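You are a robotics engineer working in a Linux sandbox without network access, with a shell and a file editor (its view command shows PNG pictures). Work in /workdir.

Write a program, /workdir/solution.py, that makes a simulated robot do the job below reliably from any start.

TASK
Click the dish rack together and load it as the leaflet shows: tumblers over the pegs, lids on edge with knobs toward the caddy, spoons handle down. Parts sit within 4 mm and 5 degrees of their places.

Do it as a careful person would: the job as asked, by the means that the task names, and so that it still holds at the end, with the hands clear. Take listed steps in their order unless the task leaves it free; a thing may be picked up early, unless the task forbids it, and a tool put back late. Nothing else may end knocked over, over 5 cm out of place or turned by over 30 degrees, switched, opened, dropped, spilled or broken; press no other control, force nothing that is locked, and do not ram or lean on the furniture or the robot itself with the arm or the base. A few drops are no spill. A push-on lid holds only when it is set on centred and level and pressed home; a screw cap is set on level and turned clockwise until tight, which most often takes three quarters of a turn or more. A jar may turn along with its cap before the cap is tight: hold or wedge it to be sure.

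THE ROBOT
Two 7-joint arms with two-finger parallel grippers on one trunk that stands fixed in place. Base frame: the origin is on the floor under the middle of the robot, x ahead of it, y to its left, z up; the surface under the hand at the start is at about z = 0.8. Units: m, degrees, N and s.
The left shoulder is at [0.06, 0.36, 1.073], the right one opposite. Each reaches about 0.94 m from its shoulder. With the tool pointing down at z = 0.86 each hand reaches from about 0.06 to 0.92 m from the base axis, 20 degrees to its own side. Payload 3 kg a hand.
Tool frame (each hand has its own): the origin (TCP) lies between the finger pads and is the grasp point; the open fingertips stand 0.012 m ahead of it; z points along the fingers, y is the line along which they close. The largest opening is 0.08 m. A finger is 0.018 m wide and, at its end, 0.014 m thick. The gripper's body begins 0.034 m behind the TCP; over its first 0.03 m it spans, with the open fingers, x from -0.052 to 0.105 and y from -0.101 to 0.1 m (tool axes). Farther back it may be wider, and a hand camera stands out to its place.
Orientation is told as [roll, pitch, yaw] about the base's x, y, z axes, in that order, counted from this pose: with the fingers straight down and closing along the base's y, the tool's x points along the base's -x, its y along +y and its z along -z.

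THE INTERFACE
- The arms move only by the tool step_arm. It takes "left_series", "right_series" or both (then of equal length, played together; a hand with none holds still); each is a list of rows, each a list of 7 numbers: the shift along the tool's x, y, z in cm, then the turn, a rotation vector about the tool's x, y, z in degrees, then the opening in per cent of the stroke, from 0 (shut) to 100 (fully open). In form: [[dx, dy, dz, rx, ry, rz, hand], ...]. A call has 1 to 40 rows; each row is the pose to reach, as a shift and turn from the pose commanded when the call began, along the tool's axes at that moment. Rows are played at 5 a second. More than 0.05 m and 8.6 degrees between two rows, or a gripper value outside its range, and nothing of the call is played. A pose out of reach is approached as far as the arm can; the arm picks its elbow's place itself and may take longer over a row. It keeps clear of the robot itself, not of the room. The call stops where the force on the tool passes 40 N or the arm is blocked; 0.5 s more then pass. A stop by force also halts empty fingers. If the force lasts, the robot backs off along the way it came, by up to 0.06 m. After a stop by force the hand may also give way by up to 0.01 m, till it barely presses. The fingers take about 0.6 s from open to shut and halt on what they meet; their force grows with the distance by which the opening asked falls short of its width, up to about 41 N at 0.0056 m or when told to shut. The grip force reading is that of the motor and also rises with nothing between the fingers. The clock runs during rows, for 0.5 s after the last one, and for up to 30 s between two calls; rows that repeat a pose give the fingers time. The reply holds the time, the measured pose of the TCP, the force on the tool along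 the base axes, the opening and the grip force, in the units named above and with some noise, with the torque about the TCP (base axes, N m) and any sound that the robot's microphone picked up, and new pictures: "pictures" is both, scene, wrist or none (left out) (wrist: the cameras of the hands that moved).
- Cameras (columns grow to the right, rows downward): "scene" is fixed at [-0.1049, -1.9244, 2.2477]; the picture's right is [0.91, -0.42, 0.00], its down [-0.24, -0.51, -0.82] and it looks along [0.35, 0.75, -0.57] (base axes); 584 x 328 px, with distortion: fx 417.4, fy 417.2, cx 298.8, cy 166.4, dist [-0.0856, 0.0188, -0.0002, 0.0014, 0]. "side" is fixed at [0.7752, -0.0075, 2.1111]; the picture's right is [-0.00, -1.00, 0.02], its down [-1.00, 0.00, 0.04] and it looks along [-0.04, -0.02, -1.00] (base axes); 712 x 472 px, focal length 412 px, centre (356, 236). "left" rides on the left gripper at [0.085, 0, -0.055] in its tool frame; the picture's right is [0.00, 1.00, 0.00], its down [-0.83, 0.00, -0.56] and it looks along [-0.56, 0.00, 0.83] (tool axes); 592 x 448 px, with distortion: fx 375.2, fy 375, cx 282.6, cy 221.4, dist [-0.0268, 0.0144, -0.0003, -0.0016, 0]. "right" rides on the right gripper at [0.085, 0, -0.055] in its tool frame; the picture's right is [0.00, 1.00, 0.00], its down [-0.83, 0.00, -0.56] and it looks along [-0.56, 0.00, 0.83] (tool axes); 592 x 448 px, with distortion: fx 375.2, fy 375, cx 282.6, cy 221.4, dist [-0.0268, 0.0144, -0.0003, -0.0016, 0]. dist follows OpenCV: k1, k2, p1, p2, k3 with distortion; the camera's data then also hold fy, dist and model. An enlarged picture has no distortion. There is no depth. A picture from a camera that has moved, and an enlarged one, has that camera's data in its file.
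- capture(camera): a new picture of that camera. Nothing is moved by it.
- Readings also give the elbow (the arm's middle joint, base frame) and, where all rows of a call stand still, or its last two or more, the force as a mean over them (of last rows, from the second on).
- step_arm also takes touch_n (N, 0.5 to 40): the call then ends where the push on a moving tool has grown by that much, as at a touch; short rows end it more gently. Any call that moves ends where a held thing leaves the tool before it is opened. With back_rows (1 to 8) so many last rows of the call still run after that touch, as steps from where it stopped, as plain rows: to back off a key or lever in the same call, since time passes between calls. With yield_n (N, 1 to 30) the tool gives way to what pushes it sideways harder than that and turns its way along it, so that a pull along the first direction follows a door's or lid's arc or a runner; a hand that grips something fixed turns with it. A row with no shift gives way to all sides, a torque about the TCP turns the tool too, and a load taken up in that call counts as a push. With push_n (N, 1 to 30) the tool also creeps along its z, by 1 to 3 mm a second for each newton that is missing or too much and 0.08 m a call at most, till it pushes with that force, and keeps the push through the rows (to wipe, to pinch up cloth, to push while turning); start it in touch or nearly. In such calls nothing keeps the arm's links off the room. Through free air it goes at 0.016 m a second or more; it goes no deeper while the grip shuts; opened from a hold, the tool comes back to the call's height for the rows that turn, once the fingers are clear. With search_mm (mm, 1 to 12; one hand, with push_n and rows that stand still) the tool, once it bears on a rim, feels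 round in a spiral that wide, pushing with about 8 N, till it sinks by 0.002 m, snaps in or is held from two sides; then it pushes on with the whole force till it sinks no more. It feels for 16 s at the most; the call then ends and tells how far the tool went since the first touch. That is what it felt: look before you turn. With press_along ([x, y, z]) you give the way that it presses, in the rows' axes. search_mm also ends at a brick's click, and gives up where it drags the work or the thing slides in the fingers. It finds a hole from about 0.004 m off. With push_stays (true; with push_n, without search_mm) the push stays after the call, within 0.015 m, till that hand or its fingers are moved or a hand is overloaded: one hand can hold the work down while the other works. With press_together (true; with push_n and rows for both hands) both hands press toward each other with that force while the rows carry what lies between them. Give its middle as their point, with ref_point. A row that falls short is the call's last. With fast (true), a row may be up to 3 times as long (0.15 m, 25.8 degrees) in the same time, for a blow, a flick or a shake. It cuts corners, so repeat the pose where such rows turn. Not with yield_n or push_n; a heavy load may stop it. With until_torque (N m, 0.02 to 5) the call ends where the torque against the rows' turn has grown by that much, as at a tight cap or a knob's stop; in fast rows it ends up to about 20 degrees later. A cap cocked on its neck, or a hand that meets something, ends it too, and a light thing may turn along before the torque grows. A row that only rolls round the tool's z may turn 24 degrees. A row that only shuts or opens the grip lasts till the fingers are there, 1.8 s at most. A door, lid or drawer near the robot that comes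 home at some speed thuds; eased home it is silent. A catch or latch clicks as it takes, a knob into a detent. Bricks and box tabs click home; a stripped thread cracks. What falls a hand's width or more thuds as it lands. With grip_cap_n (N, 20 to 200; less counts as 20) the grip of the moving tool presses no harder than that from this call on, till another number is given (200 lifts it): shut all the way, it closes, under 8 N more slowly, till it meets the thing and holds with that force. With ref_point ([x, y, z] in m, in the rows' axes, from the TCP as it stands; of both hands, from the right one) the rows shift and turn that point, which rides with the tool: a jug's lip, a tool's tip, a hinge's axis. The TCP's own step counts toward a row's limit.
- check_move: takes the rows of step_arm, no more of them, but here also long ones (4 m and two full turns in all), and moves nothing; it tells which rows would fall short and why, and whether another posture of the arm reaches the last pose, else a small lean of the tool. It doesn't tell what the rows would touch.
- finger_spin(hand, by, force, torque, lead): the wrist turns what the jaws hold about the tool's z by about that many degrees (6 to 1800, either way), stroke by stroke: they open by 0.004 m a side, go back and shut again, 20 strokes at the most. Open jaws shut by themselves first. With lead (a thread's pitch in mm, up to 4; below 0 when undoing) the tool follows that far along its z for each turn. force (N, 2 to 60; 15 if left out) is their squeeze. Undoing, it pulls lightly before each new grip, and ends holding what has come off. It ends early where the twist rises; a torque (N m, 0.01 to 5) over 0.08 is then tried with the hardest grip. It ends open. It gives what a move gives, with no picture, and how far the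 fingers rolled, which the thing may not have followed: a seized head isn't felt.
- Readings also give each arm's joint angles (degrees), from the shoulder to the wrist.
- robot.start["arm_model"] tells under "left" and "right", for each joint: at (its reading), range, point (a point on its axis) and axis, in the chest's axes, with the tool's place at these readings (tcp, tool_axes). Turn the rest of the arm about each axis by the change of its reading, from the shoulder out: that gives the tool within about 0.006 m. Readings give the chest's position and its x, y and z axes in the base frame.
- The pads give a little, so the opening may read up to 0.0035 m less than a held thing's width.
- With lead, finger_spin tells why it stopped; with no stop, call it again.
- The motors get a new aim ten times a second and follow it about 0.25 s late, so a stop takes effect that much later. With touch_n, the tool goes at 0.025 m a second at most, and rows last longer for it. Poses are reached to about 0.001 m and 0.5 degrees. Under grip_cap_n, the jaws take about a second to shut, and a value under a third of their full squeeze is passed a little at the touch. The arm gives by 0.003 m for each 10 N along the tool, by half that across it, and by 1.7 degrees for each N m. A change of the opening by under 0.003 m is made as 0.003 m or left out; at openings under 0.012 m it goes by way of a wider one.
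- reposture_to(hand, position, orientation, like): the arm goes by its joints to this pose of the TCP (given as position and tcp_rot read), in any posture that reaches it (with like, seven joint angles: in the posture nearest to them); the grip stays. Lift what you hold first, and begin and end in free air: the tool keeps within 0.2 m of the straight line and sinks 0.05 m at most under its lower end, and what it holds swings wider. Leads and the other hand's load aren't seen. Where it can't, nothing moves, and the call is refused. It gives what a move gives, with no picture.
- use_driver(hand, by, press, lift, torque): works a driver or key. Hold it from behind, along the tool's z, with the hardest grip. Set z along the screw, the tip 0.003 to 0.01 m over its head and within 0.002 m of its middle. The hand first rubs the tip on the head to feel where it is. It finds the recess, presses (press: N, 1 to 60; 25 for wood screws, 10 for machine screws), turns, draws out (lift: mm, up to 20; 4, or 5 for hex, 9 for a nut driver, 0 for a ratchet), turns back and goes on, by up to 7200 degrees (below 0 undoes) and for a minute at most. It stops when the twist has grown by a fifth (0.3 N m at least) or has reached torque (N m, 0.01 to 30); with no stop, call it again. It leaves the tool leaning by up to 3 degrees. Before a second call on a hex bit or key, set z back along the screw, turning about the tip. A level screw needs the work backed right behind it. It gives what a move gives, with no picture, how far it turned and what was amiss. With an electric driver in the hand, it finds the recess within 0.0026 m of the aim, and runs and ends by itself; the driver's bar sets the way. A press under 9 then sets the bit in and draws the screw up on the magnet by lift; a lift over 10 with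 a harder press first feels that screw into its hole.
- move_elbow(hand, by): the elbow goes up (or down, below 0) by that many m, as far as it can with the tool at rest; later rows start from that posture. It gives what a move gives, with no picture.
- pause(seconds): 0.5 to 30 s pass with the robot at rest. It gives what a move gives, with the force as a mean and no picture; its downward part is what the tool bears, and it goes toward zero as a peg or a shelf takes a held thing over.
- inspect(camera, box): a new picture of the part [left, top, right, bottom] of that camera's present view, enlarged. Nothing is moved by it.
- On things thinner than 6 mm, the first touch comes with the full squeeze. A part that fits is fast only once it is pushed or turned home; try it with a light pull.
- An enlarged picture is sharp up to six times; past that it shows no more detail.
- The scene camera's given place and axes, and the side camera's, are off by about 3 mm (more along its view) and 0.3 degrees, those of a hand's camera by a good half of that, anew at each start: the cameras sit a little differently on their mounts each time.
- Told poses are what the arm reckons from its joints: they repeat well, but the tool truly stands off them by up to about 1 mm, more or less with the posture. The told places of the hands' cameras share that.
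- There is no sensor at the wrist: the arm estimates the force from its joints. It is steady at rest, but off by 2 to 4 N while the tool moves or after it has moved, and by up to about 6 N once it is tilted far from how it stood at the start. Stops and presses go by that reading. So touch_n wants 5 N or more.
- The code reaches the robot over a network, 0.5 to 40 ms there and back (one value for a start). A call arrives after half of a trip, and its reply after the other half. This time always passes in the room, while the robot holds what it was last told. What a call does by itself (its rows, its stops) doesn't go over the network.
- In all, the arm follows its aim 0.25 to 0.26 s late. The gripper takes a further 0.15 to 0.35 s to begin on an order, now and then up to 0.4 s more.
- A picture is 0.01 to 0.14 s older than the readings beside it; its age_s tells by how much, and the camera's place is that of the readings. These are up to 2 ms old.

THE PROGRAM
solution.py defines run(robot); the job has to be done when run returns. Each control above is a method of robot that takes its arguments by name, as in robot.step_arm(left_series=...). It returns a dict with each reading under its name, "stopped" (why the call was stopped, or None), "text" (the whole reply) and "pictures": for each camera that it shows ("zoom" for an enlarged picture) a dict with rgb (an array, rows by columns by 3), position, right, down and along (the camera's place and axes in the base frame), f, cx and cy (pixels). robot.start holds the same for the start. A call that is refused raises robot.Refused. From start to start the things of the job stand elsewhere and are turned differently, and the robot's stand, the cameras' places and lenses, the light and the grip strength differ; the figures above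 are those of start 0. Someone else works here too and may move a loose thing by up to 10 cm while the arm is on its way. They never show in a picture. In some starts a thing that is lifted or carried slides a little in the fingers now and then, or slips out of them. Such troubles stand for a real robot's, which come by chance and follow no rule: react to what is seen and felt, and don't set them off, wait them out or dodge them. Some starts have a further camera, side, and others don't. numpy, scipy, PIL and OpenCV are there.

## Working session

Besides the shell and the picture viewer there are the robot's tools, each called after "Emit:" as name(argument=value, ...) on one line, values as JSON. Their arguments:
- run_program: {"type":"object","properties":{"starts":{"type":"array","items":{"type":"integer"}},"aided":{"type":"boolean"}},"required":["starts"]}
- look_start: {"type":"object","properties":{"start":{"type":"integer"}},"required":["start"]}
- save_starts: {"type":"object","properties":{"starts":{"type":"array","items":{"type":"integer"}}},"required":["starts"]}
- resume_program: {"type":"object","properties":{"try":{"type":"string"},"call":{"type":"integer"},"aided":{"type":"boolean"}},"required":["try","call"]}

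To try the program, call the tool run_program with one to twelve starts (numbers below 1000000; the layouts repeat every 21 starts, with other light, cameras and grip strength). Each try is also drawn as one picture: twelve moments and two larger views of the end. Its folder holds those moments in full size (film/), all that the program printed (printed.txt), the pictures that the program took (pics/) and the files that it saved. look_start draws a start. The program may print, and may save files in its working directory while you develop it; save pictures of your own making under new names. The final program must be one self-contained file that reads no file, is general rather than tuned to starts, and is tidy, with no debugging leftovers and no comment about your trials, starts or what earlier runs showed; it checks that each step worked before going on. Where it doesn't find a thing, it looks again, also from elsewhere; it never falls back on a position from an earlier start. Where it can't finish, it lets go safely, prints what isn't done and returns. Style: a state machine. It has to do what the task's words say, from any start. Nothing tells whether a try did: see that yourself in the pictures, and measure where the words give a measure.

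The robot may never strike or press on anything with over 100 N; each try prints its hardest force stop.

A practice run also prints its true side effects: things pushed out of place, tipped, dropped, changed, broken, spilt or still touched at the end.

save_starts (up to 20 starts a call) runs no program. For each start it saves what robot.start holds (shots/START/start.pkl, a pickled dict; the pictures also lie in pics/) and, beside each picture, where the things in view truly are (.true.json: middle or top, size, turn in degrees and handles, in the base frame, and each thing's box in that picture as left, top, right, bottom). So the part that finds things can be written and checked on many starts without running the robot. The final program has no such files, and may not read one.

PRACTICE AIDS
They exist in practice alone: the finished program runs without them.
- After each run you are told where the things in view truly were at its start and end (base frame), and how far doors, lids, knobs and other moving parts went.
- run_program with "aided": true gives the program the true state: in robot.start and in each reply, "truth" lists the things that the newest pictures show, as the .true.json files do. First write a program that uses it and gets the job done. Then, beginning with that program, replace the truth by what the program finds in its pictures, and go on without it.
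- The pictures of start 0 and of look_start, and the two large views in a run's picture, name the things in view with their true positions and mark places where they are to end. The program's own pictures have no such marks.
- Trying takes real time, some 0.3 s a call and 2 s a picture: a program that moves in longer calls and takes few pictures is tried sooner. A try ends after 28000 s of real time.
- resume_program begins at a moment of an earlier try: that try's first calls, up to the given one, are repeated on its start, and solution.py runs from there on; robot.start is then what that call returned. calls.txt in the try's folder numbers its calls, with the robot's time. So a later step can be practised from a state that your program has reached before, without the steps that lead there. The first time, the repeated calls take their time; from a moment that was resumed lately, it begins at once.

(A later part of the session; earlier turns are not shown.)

```bash
cd /workdir && ls -la . src dev runs && cat src/*.py
```

```text
.:
total 41408
drwxr-xr-x  9 agent agent     4096 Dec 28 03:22 .
drwxr-xr-x 22 root  root      4096 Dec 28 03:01 ..
-rw-r--r--  1 agent agent 42315343 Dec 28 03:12 E3.pkl
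-rw-r--r--  1 agent agent     3394 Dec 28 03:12 cal.py
drwxr-xr-x  2 agent agent     4096 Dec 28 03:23 dev
-rw-r--r--  1 agent agent     1753 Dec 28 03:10 dv.py
-rw-r--r--  1 agent agent     3959 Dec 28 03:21 fitshape.py
-rw-r--r--  1 agent agent      863 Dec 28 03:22 fs2.py
-rw-r--r--  1 agent agent     1790 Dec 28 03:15 m1.py
-rw-r--r--  1 agent agent     1592 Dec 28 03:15 m2.py
-rw-r--r--  1 agent agent      490 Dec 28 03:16 m3.py
-rwxr-xr-x  1 agent agent       63 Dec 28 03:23 mk.sh
-rw-r--r--  1 agent agent      778 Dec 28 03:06 mont.py
drwxr-xr-x  2 agent agent     4096 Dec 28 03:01 pics
drwxr-xr-x  9 agent agent     4096 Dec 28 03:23 runs
drwxr-xr-x 26 agent agent     4096 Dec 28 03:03 shots
-rw-r--r--  1 agent agent     7706 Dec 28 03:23 solution.py
drwxr-xr-x  2 agent agent     4096 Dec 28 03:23 src
drwxr-xr-x  3 agent agent     4096 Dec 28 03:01 start0
-rw-r--r--  1 agent agent      597 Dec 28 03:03 summ.py
drwxr-xr-x  2 agent agent     4096 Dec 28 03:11 v

dev:
total 36
drwxr-xr-x 2 agent agent 4096 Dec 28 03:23 .
drwxr-xr-x 9 agent agent 4096 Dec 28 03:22 ..
-rw-r--r-- 1 agent agent 2166 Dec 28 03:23 base_lib.py
-rw-r--r-- 1 agent agent  975 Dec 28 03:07 e1.py
-rw-r--r-- 1 agent agent 2355 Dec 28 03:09 e2.py
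-rw-r--r-- 1 agent agent  649 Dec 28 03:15 e3.py
-rw-r--r-- 1 agent agent 1208 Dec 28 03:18 e4.py
-rw-r--r-- 1 agent agent 2055 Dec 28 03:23 e5.py
-rw-r--r-- 1 agent agent 3485 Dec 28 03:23 xlib.py

runs:
total 36
drwxr-xr-x 9 agent agent 4096 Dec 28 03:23 .
drwxr-xr-x 9 agent agent 4096 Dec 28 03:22 ..
drwxr-xr-x 4 agent agent 4096 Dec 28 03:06 003_start0
drwxr-xr-x 3 agent agent 4096 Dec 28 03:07 004_start3
drwxr-xr-x 4 agent agent 4096 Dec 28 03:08 005_start3
drwxr-xr-x 4 agent agent 4096 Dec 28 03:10 006_start3
drwxr-xr-x 4 agent agent 4096 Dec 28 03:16 007_start3
drwxr-xr-x 4 agent agent 4096 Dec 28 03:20 008_start3
drwxr-xr-x 4 agent agent 4096 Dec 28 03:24 009_start3

src:
total 28
drwxr-xr-x 2 agent agent 4096 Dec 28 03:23 .
drwxr-xr-x 9 agent agent 4096 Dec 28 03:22 ..
-rw-r--r-- 1 agent agent 2547 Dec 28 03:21 00_head.py
-rw-r--r-- 1 agent agent 1523 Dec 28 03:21 10_shapes.py
-rw-r--r-- 1 agent agent 5738 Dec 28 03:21 20_vision.py
-rw-r--r-- 1 agent agent 1455 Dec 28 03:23 30_kin.py
"""Click the dish rack together and load it in the order of its leaflet.

A state machine (class Job) runs the steps. Things are found in the pictures of the two hand
cameras by matching outlines of known parts; grips and paths are chosen against a model of the arms
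and of what stands on the table. Units: m, degrees, N. Poses are 4 x 4 matrices in the base frame.
"""
import itertools
import math

import cv2
import numpy as np
from scipy.optimize import least_squares
from scipy.spatial import ConvexHull
from scipy.spatial.transform import Rotation

TABLE = 0.8
HANDS = ("left", "right")


# ---------------------------------------------------------------- geometry

def pose(x=0.0, y=0.0, z=0.0, rx=0.0, ry=0.0, rz=0.0):
    """A shift and turns about the fixed x, y and z axes, in that order."""
    T = np.eye(4)
    T[:3, :3] = Rotation.from_euler("xyz", [rx, ry, rz], degrees=True).as_matrix()
    T[:3, 3] = x, y, z
    return T


def twist(step):
    """The pose of a six-vector: a shift and a rotation vector in radians."""
    T = np.eye(4)
    T[:3, :3] = Rotation.from_rotvec(step[3:6]).as_matrix()
    T[:3, 3] = step[:3]
    return T


def untwist(T):
    return np.r_[T[:3, 3], Rotation.from_matrix(T[:3, :3]).as_rotvec()]


def inverse(T):
    out = np.eye(4)
    out[:3, :3] = T[:3, :3].T
    out[:3, 3] = -T[:3, :3].T @ T[:3, 3]
    return out


def carry(T, points):
    return np.asarray(points, float) @ T[:3, :3].T + T[:3, 3]


def shifted(T, offset):
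    out = T.copy()
    out[:3, 3] += offset
    return out


def raised(T, height):
    return shifted(T, (0.0, 0.0, height))


def blend(A, B, share):
    return A @ twist(untwist(inverse(A) @ B) * share)


def apart(A, B):
    """Distance and angle between two poses."""
    step = untwist(inverse(A) @ B)
    return float(np.linalg.norm(step[:3])), math.degrees(np.linalg.norm(step[3:]))


def unit(v):
    v = np.asarray(v, float)
    return v / (np.linalg.norm(v, axis=-1, keepdims=True) + 1e-12)


def angle(a, b):
    return math.degrees(math.acos(np.clip(unit(a) @ unit(b), -1.0, 1.0)))


def wrap(degrees, period=360.0):
    return (degrees + period / 2) % period - period / 2


def heading(T):
    return math.degrees(math.atan2(T[1, 0], T[0, 0]))


def lean(T):
    return angle(T[:3, 2], (0, 0, 1))


def tool(point, azimuth=0.0, tilt=0.0, flipped=False):
    """The TCP at a point, fingers down but swung by tilt toward the azimuth; the camera trails unless flipped."""
    return pose(*point, ry=-tilt, rz=azimuth) @ pose(ry=180, rz=180 if flipped else 0)


# ---------------------------------------------------------------- shapes: unions of convex pieces

def block(x, y, z, bevel=0.0):
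    """Corners of a box from its ranges in mm; a single number stands for the range from minus to plus it."""
    spans = np.array([(-s, s) if np.isscalar(s) else s for s in (x, y, z)], float)
    cuts = [np.eye(3)[k] == 0 for k in range(3)] if bevel else [np.zeros(3)]
    return np.vstack([list(itertools.product(*(spans + np.outer(cut, (bevel, -bevel))))) for cut in cuts]) / 1000


def lathe(profile, x=0.0, y=0.0, sides=32):
    """A convex turned piece from (radius, height) pairs in mm."""
    a = np.arange(sides) * 2 * math.pi / sides
    return np.vstack([np.c_[x + r * np.cos(a), y + r * np.sin(a), np.full(sides, z)] for r, z in profile]) / 1000


def slabs(profile, half):
    """An upright plate from (half width, height) pairs in mm, as a stack of convex slabs."""
    return [np.array([(s * w, t * half, z) for w, z in pair for s in (-1, 1) for t in (-1, 1)]) / 1000
            for pair in zip(profile, profile[1:]) if pair[1][1] > pair[0][1]]


def wire(path, radius):
    """A round wire along a path in mm, as a chain of rods."""
    path = np.array(path, float)
    a = np.arange(12)[:, None] * math.pi / 6
    along = unit(np.gradient(path, axis=0))
    u = unit(np.cross(along, (0, 1, 0)))
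    rings = [p + radius * (np.cos(a) * s + np.sin(a) * np.cross(t, s)) for p, t, s in zip(path, along, u)]
    return [np.vstack(pair) / 1000 for pair in zip(rings, rings[1:])]


# ---------------------------------------------------------------- pictures

class View:
    """A picture with its camera; mount is the camera's correction, shared by all its pictures."""

    def __init__(self, picture, mount, blockers=()):
        self.rgb = np.ascontiguousarray(picture["rgb"])
        self.height, self.width = self.rgb.shape[:2]
        self.focal = np.array([picture["f"], picture.get("fy", picture["f"])], float)
        self.centre = np.array([picture["cx"], picture["cy"]], float) - 0.5
        self.dist = np.array(picture.get("dist", np.zeros(5)), float)
        self.told = np.eye(4)
        axes = np.column_stack([picture[k] for k in ("right", "down", "along")])
        self.told[:3, :3] = Rotation.from_matrix(axes).as_matrix()
        self.told[:3, 3] = picture["position"]
        self.mount = mount
        self.blocked = self.mask(blockers, grow=3)
        self.layers = {}

    @property
    def T(self):
        return self.told @ self.mount

    def local(self, points):
        return carry(inverse(self.T), points)

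    def pixels(self, local):
        depth = np.maximum(local[..., 2], 0.005)
        x, y = local[..., 0] / depth, local[..., 1] / depth
        k1, k2, p1, p2, k3 = self.dist
        r = np.minimum(x * x + y * y, 1.5)
        near = r < 1.5
        bent = np.stack([x * k + near * (2 * p1 * x * y + p2 * (r + 2 * x * x)),
                         y * k + near * (p1 * (r + 2 * y * y) + 2 * p2 * x * y)], -1)
        return bent * self.focal + self.centre

    def project(self, points):
        return self.pixels(self.local(points))

    def rays(self, uv):
        K = np.array([[self.focal[0], 0, self.centre[0]], [0, self.focal[1], self.centre[1]], [0, 0, 1]])
        flat = cv2.undistortPoints(np.asarray(uv, float).reshape(-1, 1, 2), K, self.dist).reshape(-1, 2)
        return np.c_[flat, np.ones(len(flat))]

    def mask(self, pieces, grow=0):
        out = np.zeros((self.height, self.width), np.uint8)
        for piece in pieces:
            local = self.local(piece)
            if local[:, 2].max() > 0.01:
                uv = np.clip(self.pixels(local), -3e4, 3e4)
                cv2.fillConvexPoly(out, cv2.convexHull(np.round(uv * 8).astype(np.int32)), 1, shift=3)
        return cv2.dilate(out, np.ones((2 * grow + 1,) * 2, np.uint8)) if grow else out

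    def lookup(self, mask, uv, outside=1):
        u, v = np.round(np.clip(uv, -9, 1e4)).astype(int).T
        inside = (u >= 2) & (u < self.width - 2) & (v >= 2) & (v < self.height - 2)
        return np.where(inside, mask[np.clip(v, 0, self.height - 1), np.clip(u, 0, self.width - 1)], outside)

    def layer(self, paint):
        if paint not in self.layers:
            self.layers[paint] = paint(cv2.GaussianBlur(self.rgb.astype(np.float32), (0, 0), 0.7))
        return self.layers[paint]


def sample(image, uv):
    uv = uv.astype(np.float32)
    return cv2.remap(image, uv[..., 0], uv[..., 1], cv2.INTER_LINEAR, borderMode=cv2.BORDER_REPLICATE)


def pale(rgb):
    return rgb[..., 2] / 255


def dark(rgb):
    return -rgb.mean(-1) / 255


def red(rgb):
    return (rgb[..., 0] - rgb[..., 1]) / 255


def colour(rgb):
    return rgb / 255


def outline(view, pieces, T, spacing=4.0):
    """Points on the outer contour of the pieces: their place on the thing, their pixel and outward normal."""
    placed = [carry(T, piece) for piece in pieces]
    points, normals = [np.zeros((0, 3))], [np.zeros((0, 2))]
    for piece, world in zip(pieces, placed):
        local = view.local(world)
        uv = view.pixels(local)
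        if local[:, 2].min() < 0.01 or (uv.max(0) < 0).any() or (uv.min(0) > (view.width, view.height)).any():
            continue
        a = cv2.convexHull(uv.astype(np.float32), returnPoints=False).ravel()
        b = np.roll(a, -1)
        edges = uv[b] - uv[a]
        lengths = np.linalg.norm(edges, axis=1) + 1e-9
        ends = np.cumsum(lengths)
        marks = np.arange(spacing / 2, min(ends[-1], 2e4), spacing)
        k = np.searchsorted(ends, marks)
        share = (1 - (ends[k] - marks) / lengths[k])[:, None]
        za, zb = local[a[k], 2:], local[b[k], 2:]
        share = share * za / (share * za + (1 - share) * zb)
        points.append(piece[a[k]] * (1 - share) + piece[b[k]] * share)
        normal = np.c_[edges[k, 1], -edges[k, 0]] / lengths[k, None]
        normals.append(normal * np.sign(((uv[a[k]] - uv.mean(0)) * normal).sum(1))[:, None])
    points, normals = np.vstack(points), np.vstack(normals)
    uv = view.project(carry(T, points))
    free = (view.lookup(view.mask(placed), uv + 2.0 * normals) == 0) & (view.lookup(view.blocked, uv) == 0)
    return points[free], uv[free], normals[free]


def edge_offsets(view, paint, uv, normals, reach):
    """How far along each normal the picture's edge lies, and how strong it is."""
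    steps = np.arange(-reach - 1.5, reach + 1.6, 0.5)
    tangents = normals[:, ::-1] * (1, -1)
    line = uv[:, None] + steps[None, :, None] * normals[:, None]
    profile = sum(sample(view.layer(paint), line + side * tangents[:, None]) for side in (-1.3, 0, 1.3)) / 3
    fall = profile[:, :-4] - profile[:, 4:]
    fall = np.linalg.norm(fall, axis=-1) / 1.4 if fall.ndim == 3 else fall
    steps = steps[2:-2]
    peak = (fall[:, 1:-1] >= fall[:, :-2]) & (fall[:, 1:-1] > fall[:, 2:])
    k = 1 + np.argmax(peak * fall[:, 1:-1] * np.exp(-0.5 * (steps[1:-1] / reach) ** 2), axis=1)
    rows = np.arange(len(k))
    before, here, after = fall[rows, k - 1], fall[rows, k], fall[rows, k + 1]
    offset = steps[k] + np.clip(0.25 * (after - before) / np.maximum(2 * here - before - after, 1e-6), -0.5, 0.5)
    return offset, np.maximum(here, 0) * peak[rows, k - 1]


# ---------------------------------------------------------------- arm model

class Chain:
    """Kinematics of one arm, for many postures at once."""

    def __init__(self, model, chest):
        self.at = np.array(model["at"], float)
        self.low, self.high = np.array(model["range"], float).T
        self.points = carry(chest, model["point"])
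        self.axes = unit(np.array(model["axis"]) @ chest[:3, :3].T)
        self.tcp = np.eye(4)
        self.tcp[:3, :3] = Rotation.from_matrix(np.array(model["tool_axes"]).T).as_matrix()
        self.tcp[:3, 3] = model["tcp"]
        self.tcp = chest @ self.tcp
        self.cross = np.array([np.cross(np.eye(3), axis) for axis in self.axes])

    def forward(self, q):
        """Tool poses, and the point and axis of every joint."""
        turn = np.radians(np.atleast_2d(q) - self.at)
        R, p = np.tile(np.eye(3), (len(turn), 1, 1)), np.zeros((len(turn), 3))
        points, axes = np.empty((len(turn), 7, 3)), np.empty((len(turn), 7, 3))
        for j, K in enumerate(self.cross):
            points[:, j], axes[:, j] = R @ self.points[j] + p, R @ self.axes[j]
            a = turn[:, j, None, None]
            R = R @ (np.eye(3) + np.sin(a) * K + (1 - np.cos(a)) * (K @ K))
            p = points[:, j] - R @ self.points[j]
        T = np.tile(np.eye(4), (len(turn), 1, 1))
        T[:, :3, :3], T[:, :3, 3] = R @ self.tcp[:3, :3], R @ self.tcp[:3, 3] + p
        return T, points, axes
```

```bash
cd /workdir && cat dev/xlib.py dev/base_lib.py dev/e5.py mk.sh && head -c 9000 runs/009*/printed.txt
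```

```text
import math, pickle, os, time
import numpy as np, cv2
from scipy.spatial.transform import Rotation as Rot
R0=np.diag([-1.,1,-1])
def rpy(r=0,p=0,y=0): return Rot.from_euler('xyz',[r,p,y],degrees=True).as_matrix()@R0
def unit(v): v=np.asarray(v,float); return v/np.linalg.norm(v)
class X:
    def __init__(s,robot):
        s.r=robot; s.last=robot.start; s.cmd={}; s.open={}
        s.mount={}
        for h in ('left','right'):
            s.cmd[h]=s.meas(h); s.open[h]=min(100,s.last[h+'_grip_width']/0.0008)
    def meas(s,h):
        return np.array(s.last[h+'_position'],float), rpy(*s.last[h+'_tcp_rot'])
    def rows(s,h,p,R,n,g):
        p0,Rc=s.cmd[h]; d=Rc.T@(np.asarray(p)-p0); rv=Rot.from_matrix(Rc.T@R).as_rotvec(degrees=True)
        return [[*map(float,d*100*(i+1)/n),*map(float,rv*(i+1)/n),float(g)] for i in range(n)]
    def move(s,h,p=None,R=None,g=None,step=0.04,ang=8,hold=0,say=True,**kw):
        p0,Rc=s.cmd[h]
        p=p0 if p is None else np.asarray(p,float); R=Rc if R is None else R
        if g is not None: s.open[h]=g
        n=max(1,math.ceil(np.linalg.norm(p-p0)/step),math.ceil(Rot.from_matrix(Rc.T@R).magnitude()*57.3/ang))
        n=min(n,40-hold)
        rows=s.rows(h,p,R,n,s.open[h]); rows+= [rows[-1]]*hold
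        kw.setdefault('pictures','none')
        s.last=s.r.step_arm(**{h+'_series':rows},**kw)
        pm,Rm=s.meas(h)
        err=np.linalg.norm(pm-p); ea=Rot.from_matrix(Rm.T@R).magnitude()*57.3
        s.cmd[h]=(p,R) if (not s.last['stopped'] and err<0.004 and ea<2 and 'push_n' not in kw) else (pm,Rm)
        if say: s.say(h,f'err {np.round((pm-p)*1000,1)} {ea:.1f}')
        return s.last
    def say(s,h,m=''):
        l=s.last
        extra=[x for x in l['text'].split('\n') if not x.startswith(('left_','right_','chest','time_s','pictures','left joints','right joints'))]
        print(f"t={l['time_s']} {h} p={l[h+'_position']} r={l[h+'_tcp_rot']} F={l[h+'_force']} T={l[h+'_torque']} w={l[h+'_grip_width']} gf={l[h+'_grasp_force']} q={l[h+'_joint angles']} {m} {extra if extra else ''}")
    def rel(s,h,d,**kw): return s.move(h,s.cmd[h][0]+np.array(d,float),**kw)
    def look(s,h,target,dist,az,el,**kw):
        """camera at dist from target, looking along azimuth az, el degrees below horizontal"""
        R=rpy(0,-(55.7-el),az)
        a=R@np.array([-0.5628,0,0.8266])
        c=np.asarray(target)-a*dist
        return s.move(h,c-R@np.array([0.085,0,-0.055]),R,**kw)
    def cap(s,c):
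        r=s.r.capture(camera=c); return r['pictures'][c]
    def zoom(s,c,box):
        return s.r.inspect(camera=c,box=box)['pictures']['zoom']
    def zoom_at(s,c,P,half,pic=None):
        pic=pic or s.cap(c)
        d=np.asarray(P)-pic['position']; z=d@pic['along']
        u=pic['cx']+pic['f']*(d@pic['right'])/z; v=pic['cy']+pic['f']*(d@pic['down'])/z
        H,W=pic['rgb'].shape[:2]; w=half*pic['f']/z; hh=w*H/W
        return s.zoom(c,[int(max(0,u-w)),int(max(0,v-hh)),int(min(W,u+w)),int(min(H,v+hh))])
def Rz(a): return Rot.from_euler('z',a,degrees=True).as_matrix()
def tool_old(az,tilt=0,roll=0):
    """tool leaning so that it points toward azimuth az by tilt; roll 0: camera behind/below"""
    return rpy(0,-tilt,az)@Rz(roll)
def truth(x,name,cam='side'):
    r=x.r.capture(camera=cam); out=[t for t in r.get('truth',[]) if name in t['name']]
    for t in out: print('   TRUTH',t['name'],t['centre'],t['yaw'],t['tilt'],t['foot_top_z'])
    return out
def weigh(x,h):
    x.last=x.r.pause(seconds=0.6); x.say(h,'pause')
def lib():
    g={}
    for f in ['00_head','10_shapes','20_vision','30_kin']: exec(open(f'/workdir/src/{f}.py').read(),globals())
lib()
PEGS=[lathe([(19.2,12),(12,52),(7,58.7)],i*48.5,j*100,16) for i in(-1,1) for j in (-1,0,1)]
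HOOP=[(24,19),(27.5,60.5),(29.5,64.4),(33.3,67.1),(43.5,67.1),(47.4,64.2),(48.9,60.6),(54.1,19)]
HOOPS=[p for k in range(4) for sx in(-1,1) for y0,fl in ((8.2,0),(-6,-7.5)) for p in wire([(sx*a,146-70*k+y0+fl*(z-19)/48,z) for a,z in HOOP],2.4)]
def fingers(T,w):
    return [carry(T,p) for s in(-1,1) for p in (block(10,sorted((s*w*500,s*(w*500+15))),(-7,13)),block(12,sorted((s*(w*500+6),s*(w*500+27))),(-36,-4)))]
def view(x,h,pic): 
    p,R=x.meas(h); T=np.eye(4);T[:3,:3]=R;T[:3,3]=p
    return View(pic,x.mount.get(h,np.eye(4)),fingers(T,x.last[h+'_grip_width']))
def fit(views,pieces,T,paint,free=(0,1,5),reaches=(10,6,3,2),draw=None):
    free=list(free)
    for reach in reaches:
        obs=[]
        for v in views:
            P,uv,n=outline(v,pieces,T)
            if len(P)<5: continue
            off,st=edge_offsets(v,paint,uv,n,reach); ok=st>0.025
            obs.append((v,P[ok],uv[ok]+off[ok,None]*n[ok],n[ok]))
        def mk(s):
            d=np.zeros(6); d[free]=s; return T@twist(d)
        s=least_squares(lambda s:np.concatenate([((v.project(carry(mk(s),P))-tg)*n).sum(1) for v,P,tg,n in obs]),np.zeros(len(free)),loss='cauchy',f_scale=max(0.6,reach/4),x_scale=0.001)
        T=mk(s.x)
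    print('   fit',np.round(T[:3,3],4),np.round(Rotation.from_matrix(T[:3,:3]).as_euler('xyz',degrees=True),2),'med',np.median(abs(s.fun)).round(2),len(s.fun))
    return T
def mv(x,h,T,**kw): return x.move(h,T[:3,3],T[:3,:3],**kw)
def now(x,h):
    p,R=x.meas(h); T=np.eye(4);T[:3,:3]=R;T[:3,3]=p; return T
def repost(x,h,T,like=None):
    e=Rotation.from_matrix(T[:3,:3]@R0).as_euler('xyz',degrees=True)
    kw={} if like is None else dict(like=[float(a) for a in like])
    x.last=x.r.reposture_to(hand=h,position=[float(a) for a in T[:3,3]],orientation=[float(a) for a in e],**kw)
    x.cmd[h]=(T[:3,3].copy(),T[:3,:3].copy()); x.say(h,f'repost err {np.round((now(x,h)[:3,3]-T[:3,3])*1000,1)} {apart(T,now(x,h))[1]:.1f}')
def run(robot):
    x=X(robot); h='right'
    chest=pose(*robot.start['chest position']); ch={k:Chain(robot.start['arm_model'][k],chest) for k in HANDS}
    def chk(h):
        T=ch[h].forward(x.last[h+'_joint angles'])[0][0]; print('   fk err',np.round((T[:3,3]-now(x,h)[:3,3])*1000,1),round(apart(T,now(x,h))[1],2))
    # rim grip test on the base: near long rim, closing across it
    B=pose(0.798,-0.097,0.8,rz=16.8)
    G=B@tool((-0.1075,0,0.0265),90,0,True)
    q=[14,30,7,95,0,55,-175+90]
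    for like in ([14,30,7,95,0,55,100],[14,30,7,95,0,55,-80]):
        try: repost(x,h,raised(G,0.1),like); chk(h); break
        except robot.Refused as e: print('refused',e)
    x.move(h,g=30); mv(x,h,G,step=0.02,hold=1); x.move(h,g=0,hold=1); weigh(x,h)
    x.rel(h,[0,0,0.04],step=0.01); weigh(x,h); truth(x,'base')
    B2=pose(0.745,-0.115,0.8); G2=B2@inverse(B)@G
    mv(x,h,raised(G2,0.04),step=0.01,ang=3,pictures='wrist'); truth(x,'base')
    mv(x,h,G2,step=0.005); x.move(h,g=30,hold=1); x.rel(h,[0,0,0.17]); truth(x,'base')
    repost(x,'left',tool((0.35,0.40,1.2)),[0,-40,0,140,0,80,0]); chk('left')
    repost(x,h,tool((0.66,-0.2,1.05)),[14,0,0,110,0,60,14]); chk(h)
    B2=fit([view(x,h,x.cap(h))],PEGS,B2,pale)
    n=np.array([0.98498,-0.17267,0]); top=np.array([0.46956,0.19458,0.948])+n*0.005
    G=tool(top+[0,0,-0.008],80.06,0)
    repost(x,h,raised(G,0.1),[40,20,10,105,0,55,-30]); chk(h); x.move(h,g=40)
    mv(x,h,G,step=0.02,hold=2); x.move(h,g=0,hold=1); x.rel(h,[0,0,0.20],step=0.03)
    S=B2@pose(0,-0.1695,0.028+0.124-0.008); G=S@tool((0,0,0))
    repost(x,h,raised(G,0.10),[10,20,0,95,0,65,10]); chk(h)
    mv(x,h,raised(G,0.03),step=0.02,hold=1,pictures='wrist')
    B2=fit([view(x,h,x.last['pictures'][h])],PEGS,B2,pale)
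    G=B2@pose(0,-0.1695,0.028+0.124-0.008)@tool((0,0,0))
    mv(x,h,raised(G,0.025),hold=2); weigh(x,h)
    for dz in (20,17,14,11,8,6,4,2,0,-2,-4,-6):
        mv(x,h,raised(G,dz/1000),hold=1)
        if x.last['stopped']: break
    x.move(h,g=40,hold=1,pictures='both'); x.rel(h,[0,0,0.1],pictures='wrist')
#!/bin/bash
cat dev/xlib.py dev/base_lib.py "$@" > solution.py
t=2.9 right p=[0.6955, -0.1276, 0.9266] r=[0.0, -0.2, -73.2] F=[0.5, -0.2, 0.1] T=[-0.1, -0.05, 0.04] w=0.0799 gf=0.1 q=[15.4, 31.2, 5.5, 96.3, -3.8, 52.7, 95.6] repost err [0.4 0.5 0.1] 0.2 
   fk err [ 0.1  0.  -0.1] 0.03
t=4.0 right p=[0.6953, -0.1279, 0.9266] r=[-0.1, -0.2, -73.2] F=[0.5, -0.4, -0.1] T=[-0.08, 0.03, 0.15] w=0.0242 gf=0.1 q=[15.5, 31.1, 5.4, 96.4, -3.7, 52.8, 95.6] err [0.2 0.2 0.1] 0.2 
t=5.8 right p=[0.6953, -0.1281, 0.8263] r=[-0.1, -0.2, -73.2] F=[0.1, 0.3, 0.4] T=[0.02, -0.11, 0.21] w=0.0242 gf=0.0 q=[16.3, 40.5, 4.2, 96.9, -4.3, 42.8, 95.9] err [ 0.2 -0.  -0.2] 0.2 
t=7.1 right p=[0.6952, -0.1282, 0.8263] r=[0.0, -0.2, -73.2] F=[-0.4, -0.1, 0.4] T=[0.2, -0.03, 0.23] w=0.0048 gf=34.2 q=[16.3, 40.5, 4.3, 97.0, -4.3, 42.7, 95.9] err [ 0.1 -0.1 -0.2] 0.2 
t=8.2 right p=[0.6952, -0.1282, 0.8263] r=[0.0, -0.2, -73.2] F=[-0.6, -0.4, 0.4] T=[0.31, 0.06, 0.26] w=0.0048 gf=34.1 q=[16.3, 40.5, 4.3, 97.0, -4.3, 42.7, 95.9] pause 
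t=9.7 right p=[0.695, -0.1287, 0.8666] r=[0.0, 0.0, -73.2] F=[0.2, -0.7, -5.1] T=[-0.02, 0.62, 0.12] w=0.0048 gf=33.8 q=[16.1, 36.3, 4.5, 97.4, -3.6, 46.4, 95.4] err [-0.1 -0.6  0.1] 0.0 
t=10.8 right p=[0.695, -0.1287, 0.8664] r=[-0.1, 0.0, -73.2] F=[0.1, -0.6, -5.1] T=[-0.03, 0.6, 0.12] w=0.0048 gf=33.8 q=[16.1, 36.3, 4.5, 97.4, -3.6, 46.4, 95.4] pause 
   TRUTH rack base [0.797, -0.098, 0.868] -163.0 1 [0.836, 0.9]
t=12.5 right p=[0.6376, -0.1156, 0.8665] r=[-0.2, 0.0, -89.9] F=[0.0, -1.9, -3.5] T=[0.17, 0.38, 0.22] w=0.005 gf=34.3 q=[21.2, 29.0, 1.8, 110.0, -1.2, 41.2, 113.6] err [ 0.1 -0.6  0. ] 0.2 
   TRUTH rack base [0.744, -0.116, 0.867] 180.0 2 [0.833, 0.9]
t=14.8 right p=[0.6376, -0.1153, 0.8273] r=[0.2, 0.0, -89.9] F=[-0.9, -1.6, -1.4] T=[-0.2, -0.01, 0.21] w=0.0048 gf=33.6 q=[25.3, 33.3, -2.4, 109.9, 2.0, 36.7, 111.5] err [ 0.1 -0.3  0.8] 0.2 
t=16.2 right p=[0.6376, -0.1154, 0.8262] r=[0.2, 0.0, -89.8] F=[-0.4, -1.2, 1.1] T=[0.1, -0.07, 0.35] w=0.024 gf=0.2 q=[25.2, 33.4, -2.3, 109.9, 2.0, 36.5, 111.5] err [ 0.1 -0.4 -0.3] 0.3 
t=17.7 right p=[0.6372, -0.1155, 0.9967] r=[0.2, 0.0, -89.9] F=[0.5, 0.0, 1.0] T=[0.02, 0.13, 0.09] w=0.024 gf=0.1 q=[26.1, 17.5, -3.4, 106.6, 1.1, 55.8, 112.1] err [-0.3 -0.5  0.2] 0.2 
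   TRUTH rack base [0.744, -0.116, 0.829] 180.0 0 [0.8, 0.859]
t=19.6 left p=[0.3499, 0.4001, 1.2] r=[-0.1, 0.0, 0.2] F=[0.7, -0.5, 0.0] T=[0.11, -0.06, 0.15] w=0.0799 gf=0.2 q=[-2.2, -48.8, -3.8, 141.5, -2.8, 87.3, -4.4] repost err [-0.1  0.1  0. ] 0.2 
   fk err [-0.  -0.1  0. ] 0.08
t=22.6 right p=[0.6598, -0.1997, 1.0501] r=[0.0, 0.0, 0.3] F=[0.9, 0.1, 1.2] T=[-0.16, 0.11, 0.08] w=0.024 gf=0.0 q=[12.0, 13.5, 3.2, 103.9, -0.8, 62.5, 15.2] repost err [-0.2  0.3  0.1] 0.3 
   fk err [ 0.5 -0.1  1. ] 0.13
   fit [ 0.7463 -0.1151  0.8   ] [0.   0.   0.25] med 0.38 245
t=24.4 right p=[0.4743, 0.1946, 1.0394] r=[0.2, -0.1, 80.3] F=[0.0, -0.4, 0.5] T=[0.01, -0.12, 0.18] w=0.024 gf=0.0 q=[54.2, 27.2, -1.2, 85.2, 0.8, 67.6, -27.5] repost err [-0.2  0.9 -0.6] 0.3 
   fk err [-0.5  0.3  0.1] 0.04
t=25.3 right p=[0.4746, 0.1938, 1.0399] r=[0.1, 0.0, 80.1] F=[-0.4, -0.1, 0.6] T=[0.01, 0.14, 0.08] w=0.0319 gf=0.1 q=[54.1, 27.1, -1.2, 85.3, 0.7, 67.6, -27.4] err [ 0.1  0.1 -0.1] 0.1 
t=27.4 right p=[0.4745, 0.1939, 0.9403] r=[0.1, -0.1, 80.2] F=[0.0, -0.2, -0.3] T=[-0.13, -0.01, 0.35] w=0.0319 gf=0.0 q=[53.4, 32.6, -0.3, 91.6, 0.4, 55.8, -27.2] err [0.  0.2 0.3] 0.2 
t=28.7 right p=[0.4746, 0.1938, 0.9404] r=[0.1, -0.1, 80.2] F=[0.0, -0.6, 0.1] T=[-0.09, -0.05, 0.29] w=0.0096 gf=33.5 q=[53.4, 32.6, -0.3, 91.6, 0.3, 55.8, -27.2] err [0.1 0.1 0.4] 0.2 
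t=30.6 right p=[0.4737, 0.1935, 1.1398] r=[0.1, 0.0, 80.1] F=[0.0, 0.0, -1.4] T=[-0.1, 0.11, 0.07] w=0.0096 gf=34.2 q=[52.3, 25.7, 1.2, 72.8, -0.4, 81.6, -26.7] err [-0.8 -0.2 -0.2] 0.1 
t=32.8 right p=[0.7467, -0.2855, 1.0437] r=[0.3, 0.1, 0.3] F=[0.0, 0.9, -0.1] T=[-0.08, -0.08, 0.07] w=0.0096 gf=33.8 q=[7.2, 26.8, -1.3, 85.1, 0.9, 68.2, 5.3] repost err [-0.4 -0.9 -0.3] 0.3 
   fk err [0.1 0.3 0.6] 0.12
t=34.3 right p=[0.7471, -0.2848, 0.9737] r=[0.3, 0.2, 0.5] F=[0.0, -0.4, -1.4] T=[0.08, -0.09, 0.07] w=0.0096 gf=34.1 q=[7.1, 30.4, -1.2, 90.0, 1.0, 59.8, 5.1] err [ 0.  -0.2 -0.3] 0.4 
   fit [ 0.7453 -0.1151  0.8   ] [0.   0.   0.19] med 0.48 211
t=35.5 right p=[0.7461, -0.2844, 0.9693] r=[0.3, 0.2, 0.5] F=[0.4, -0.6, -1.5] T=[0.1, 0.06, 0.14] w=0.0096 gf=33.5 q=[7.2, 30.4, -1.2, 90.7, 1.0, 59.1, 5.2] err [0.2 0.2 0.3] 0.5 
t=36.6 right p=[0.7461, -0.2845, 0.9692] r=[0.3, 0.2, 0.5] F=[0.3, -0.6, -1.6] T=[0.11, 0.06, 0.13] w=0.0096 gf=34.1 q=[7.2, 30.4, -1.2, 90.7, 1.0, 59.1, 5.2] pause 
t=37.5 right p=[0.7461, -0.2846, 0.9636] r=[0.3, 0.2, 0.5] F=[-0.3, -0.6, -1.4] T=[0.03, 0.0, 0.12] w=0.0096 gf=33.8 q=[7.2, 30.7, -1.2, 90.9, 1.0, 58.5, 5.2] err [ 0.2 -0.  -0.4] 0.5 
t=38.4 right p=[0.746, -0.2845, 0.961] r=[0.3, 0.2, 0.5] F=[-0.3, -0.5, -0.9] T=[-0.01, 0.09, 0.15] w=0.0096 gf=34.1 q=[7.2, 30.9, -1.1, 91.0, 1.1, 58.2, 5.2] err [0.1 0.1 0. ] 0.5 
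t=39.3 right p=[0.7459, -0.2844, 0.9576] r=[0.3, 0.2, 0.5] F=[0.1, 0.0, -0.5] T=[-0.04, 0.15, 0.17] w=0.0096 gf=33.9 q=[7.2, 31.2, -1.1, 91.2, 1.0, 57.8, 5.2] err [ 0.   0.2 -0.4] 0.5 
t=40.2 right p=[0.7457, -0.2843, 0.9551] r=[0.3, 0.2, 0.5] F=[0.1, -0.3, -0.5] T=[-0.03, 0.0, 0.29] w=0.0096 gf=34.0 q=[7.2, 31.3, -1.1, 91.3, 1.0, 57.5, 5.2] err [-0.2  0.3  0.1] 0.5 
t=41.1 right p=[0.746, -0.2843, 0.9519] r=[0.3, 0.2, 0.5] F=[0.0, -0.4, 0.0] T=[-0.06, 0.07, 0.18] w=0.0096 gf=33.4 q=[7.2, 31.6, -1.1, 91.5, 1.1, 57.1, 5.2] err [ 0.1  0.3 -0.1] 0.5 
t=42.0 right p=[0.7461, -0.2843, 0.9501] r=[0.3, 0.2, 0.5] F=[0.0, -0.5, -0.2] T=[-0.16, -0.01, 0.21] w=0.0096 gf=34.4 q=[7.2, 31.7, -1.1, 91.5, 1.1, 56.9, 5.1] err [0.2 0.3 0.1] 0.5 
t=43.0 right p=[0.7462, -0.2843, 0.9497] r=[0.2, 0.0, 0.5] F=[-1.0, -0.6, 3.0] T=[-0.17, -0.15, 0.17] w=0.0096 gf=34.2 q=[7.2, 31.7, -1.1, 91.7, 1.0, 56.6, 5.2] err [0.3 0.3 1.7] 0.4 
t=43.9 right p=[0.7462, -0.2843, 0.9493] r=[0.2, -0.1, 0.5] F=[-2.1, -0.7, 6.3] T=[-0.21, -0.13, 0.17] w=0.0096 gf=34.0 q=[7.2, 31.7, -1.2, 91.7, 0.9, 56.5, 5.2] err [0.3 0.3 3.3] 0.4 
t=44.8 right p=[0.7462, -0.2843, 0.9493] r=[0.2, -0.1, 0.5] F=[-3.1, -0.9, 9.7] T=[-0.22, -0.07, 0.16] w=0.0096 gf=34.0 q=[7.2, 31.7, -1.2, 91.7, 0.9, 56.5, 5.3] err [0.3 0.3 5.3] 0.4 
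t=45.7 right p=[0.746, -0.2842, 0.9491] r=[-0.1, -0.2, 0.1] F=[-2.8, -0.6, 20.7] T=[0.06, 0.2, 0.1] w=0.0096 gf=34.4 q=[7.4, 31.7, -1.3, 91.7, 0.7, 56.4, 5.8] err [0.1 0.4 7.1] 0.2 
t=46.6 right p=[0.7456, -0.2843, 0.9484] r=[0.0, -0.3, 0.1] F=[-10.8, -1.5, 35.2] T=[-0.11, 0.26, 0.07] w=0.0096 gf=34.3 q=[7.3, 31.8, -1.3, 91.9, 0.8, 56.1, 5.7] err [-0.3  0.3  8.4] 0.3 ['heard: snap']
t=47.4 right p=[0.7465, -0.2844, 0.9484] r=[0.0, -0.4, 0.2] F=[-2.3, -0.3, 4.9] T=[-0.14, 0.08, 0.15] w=0.0096 gf=33.8 q=[7.3, 31.6, -1.3, 92.0, 0.8, 56.0, 5.6] err [ 0.6  0.2 10.4] 0.4 ['stops so far: 1, the hardest at 49 N', 'stopped in row 2 (right hand): the force on the tool passed its limit at 49 N (the readings are from after the stop); the commanded pose is now the measured one']
t=49.7 right p=[0.7465, -0.2845, 0.9484] r=[0.0, -0.4, 0.2] F=[0.2, -0.3, 0.7] T=[-0.1, 0.14, 0.11] w=0.0317 gf=0.0 q=[7.3, 31.6, -1.3, 92.0, 0.7, 56.0, 5.6] err [ 0.  -0.1  0. ] 0.0 ['stops so far: 1, the hardest at 49 N']
t=50.9 right p=[0.7469, -0.2849, 1.0477] r=[0.0, -0.4, 0.2] F=[0.7, 0.6, -0.2] T=[-0.02, 0.19, -0.04] w=0.0317 gf=0.0 q=[7.3, 26.3, -1.3, 85.4, 0.5, 67.8, 5.7] err [ 0.4 -0.5 -0.7] 0.0 ['stops so far: 1, the hardest at 49 N']
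```

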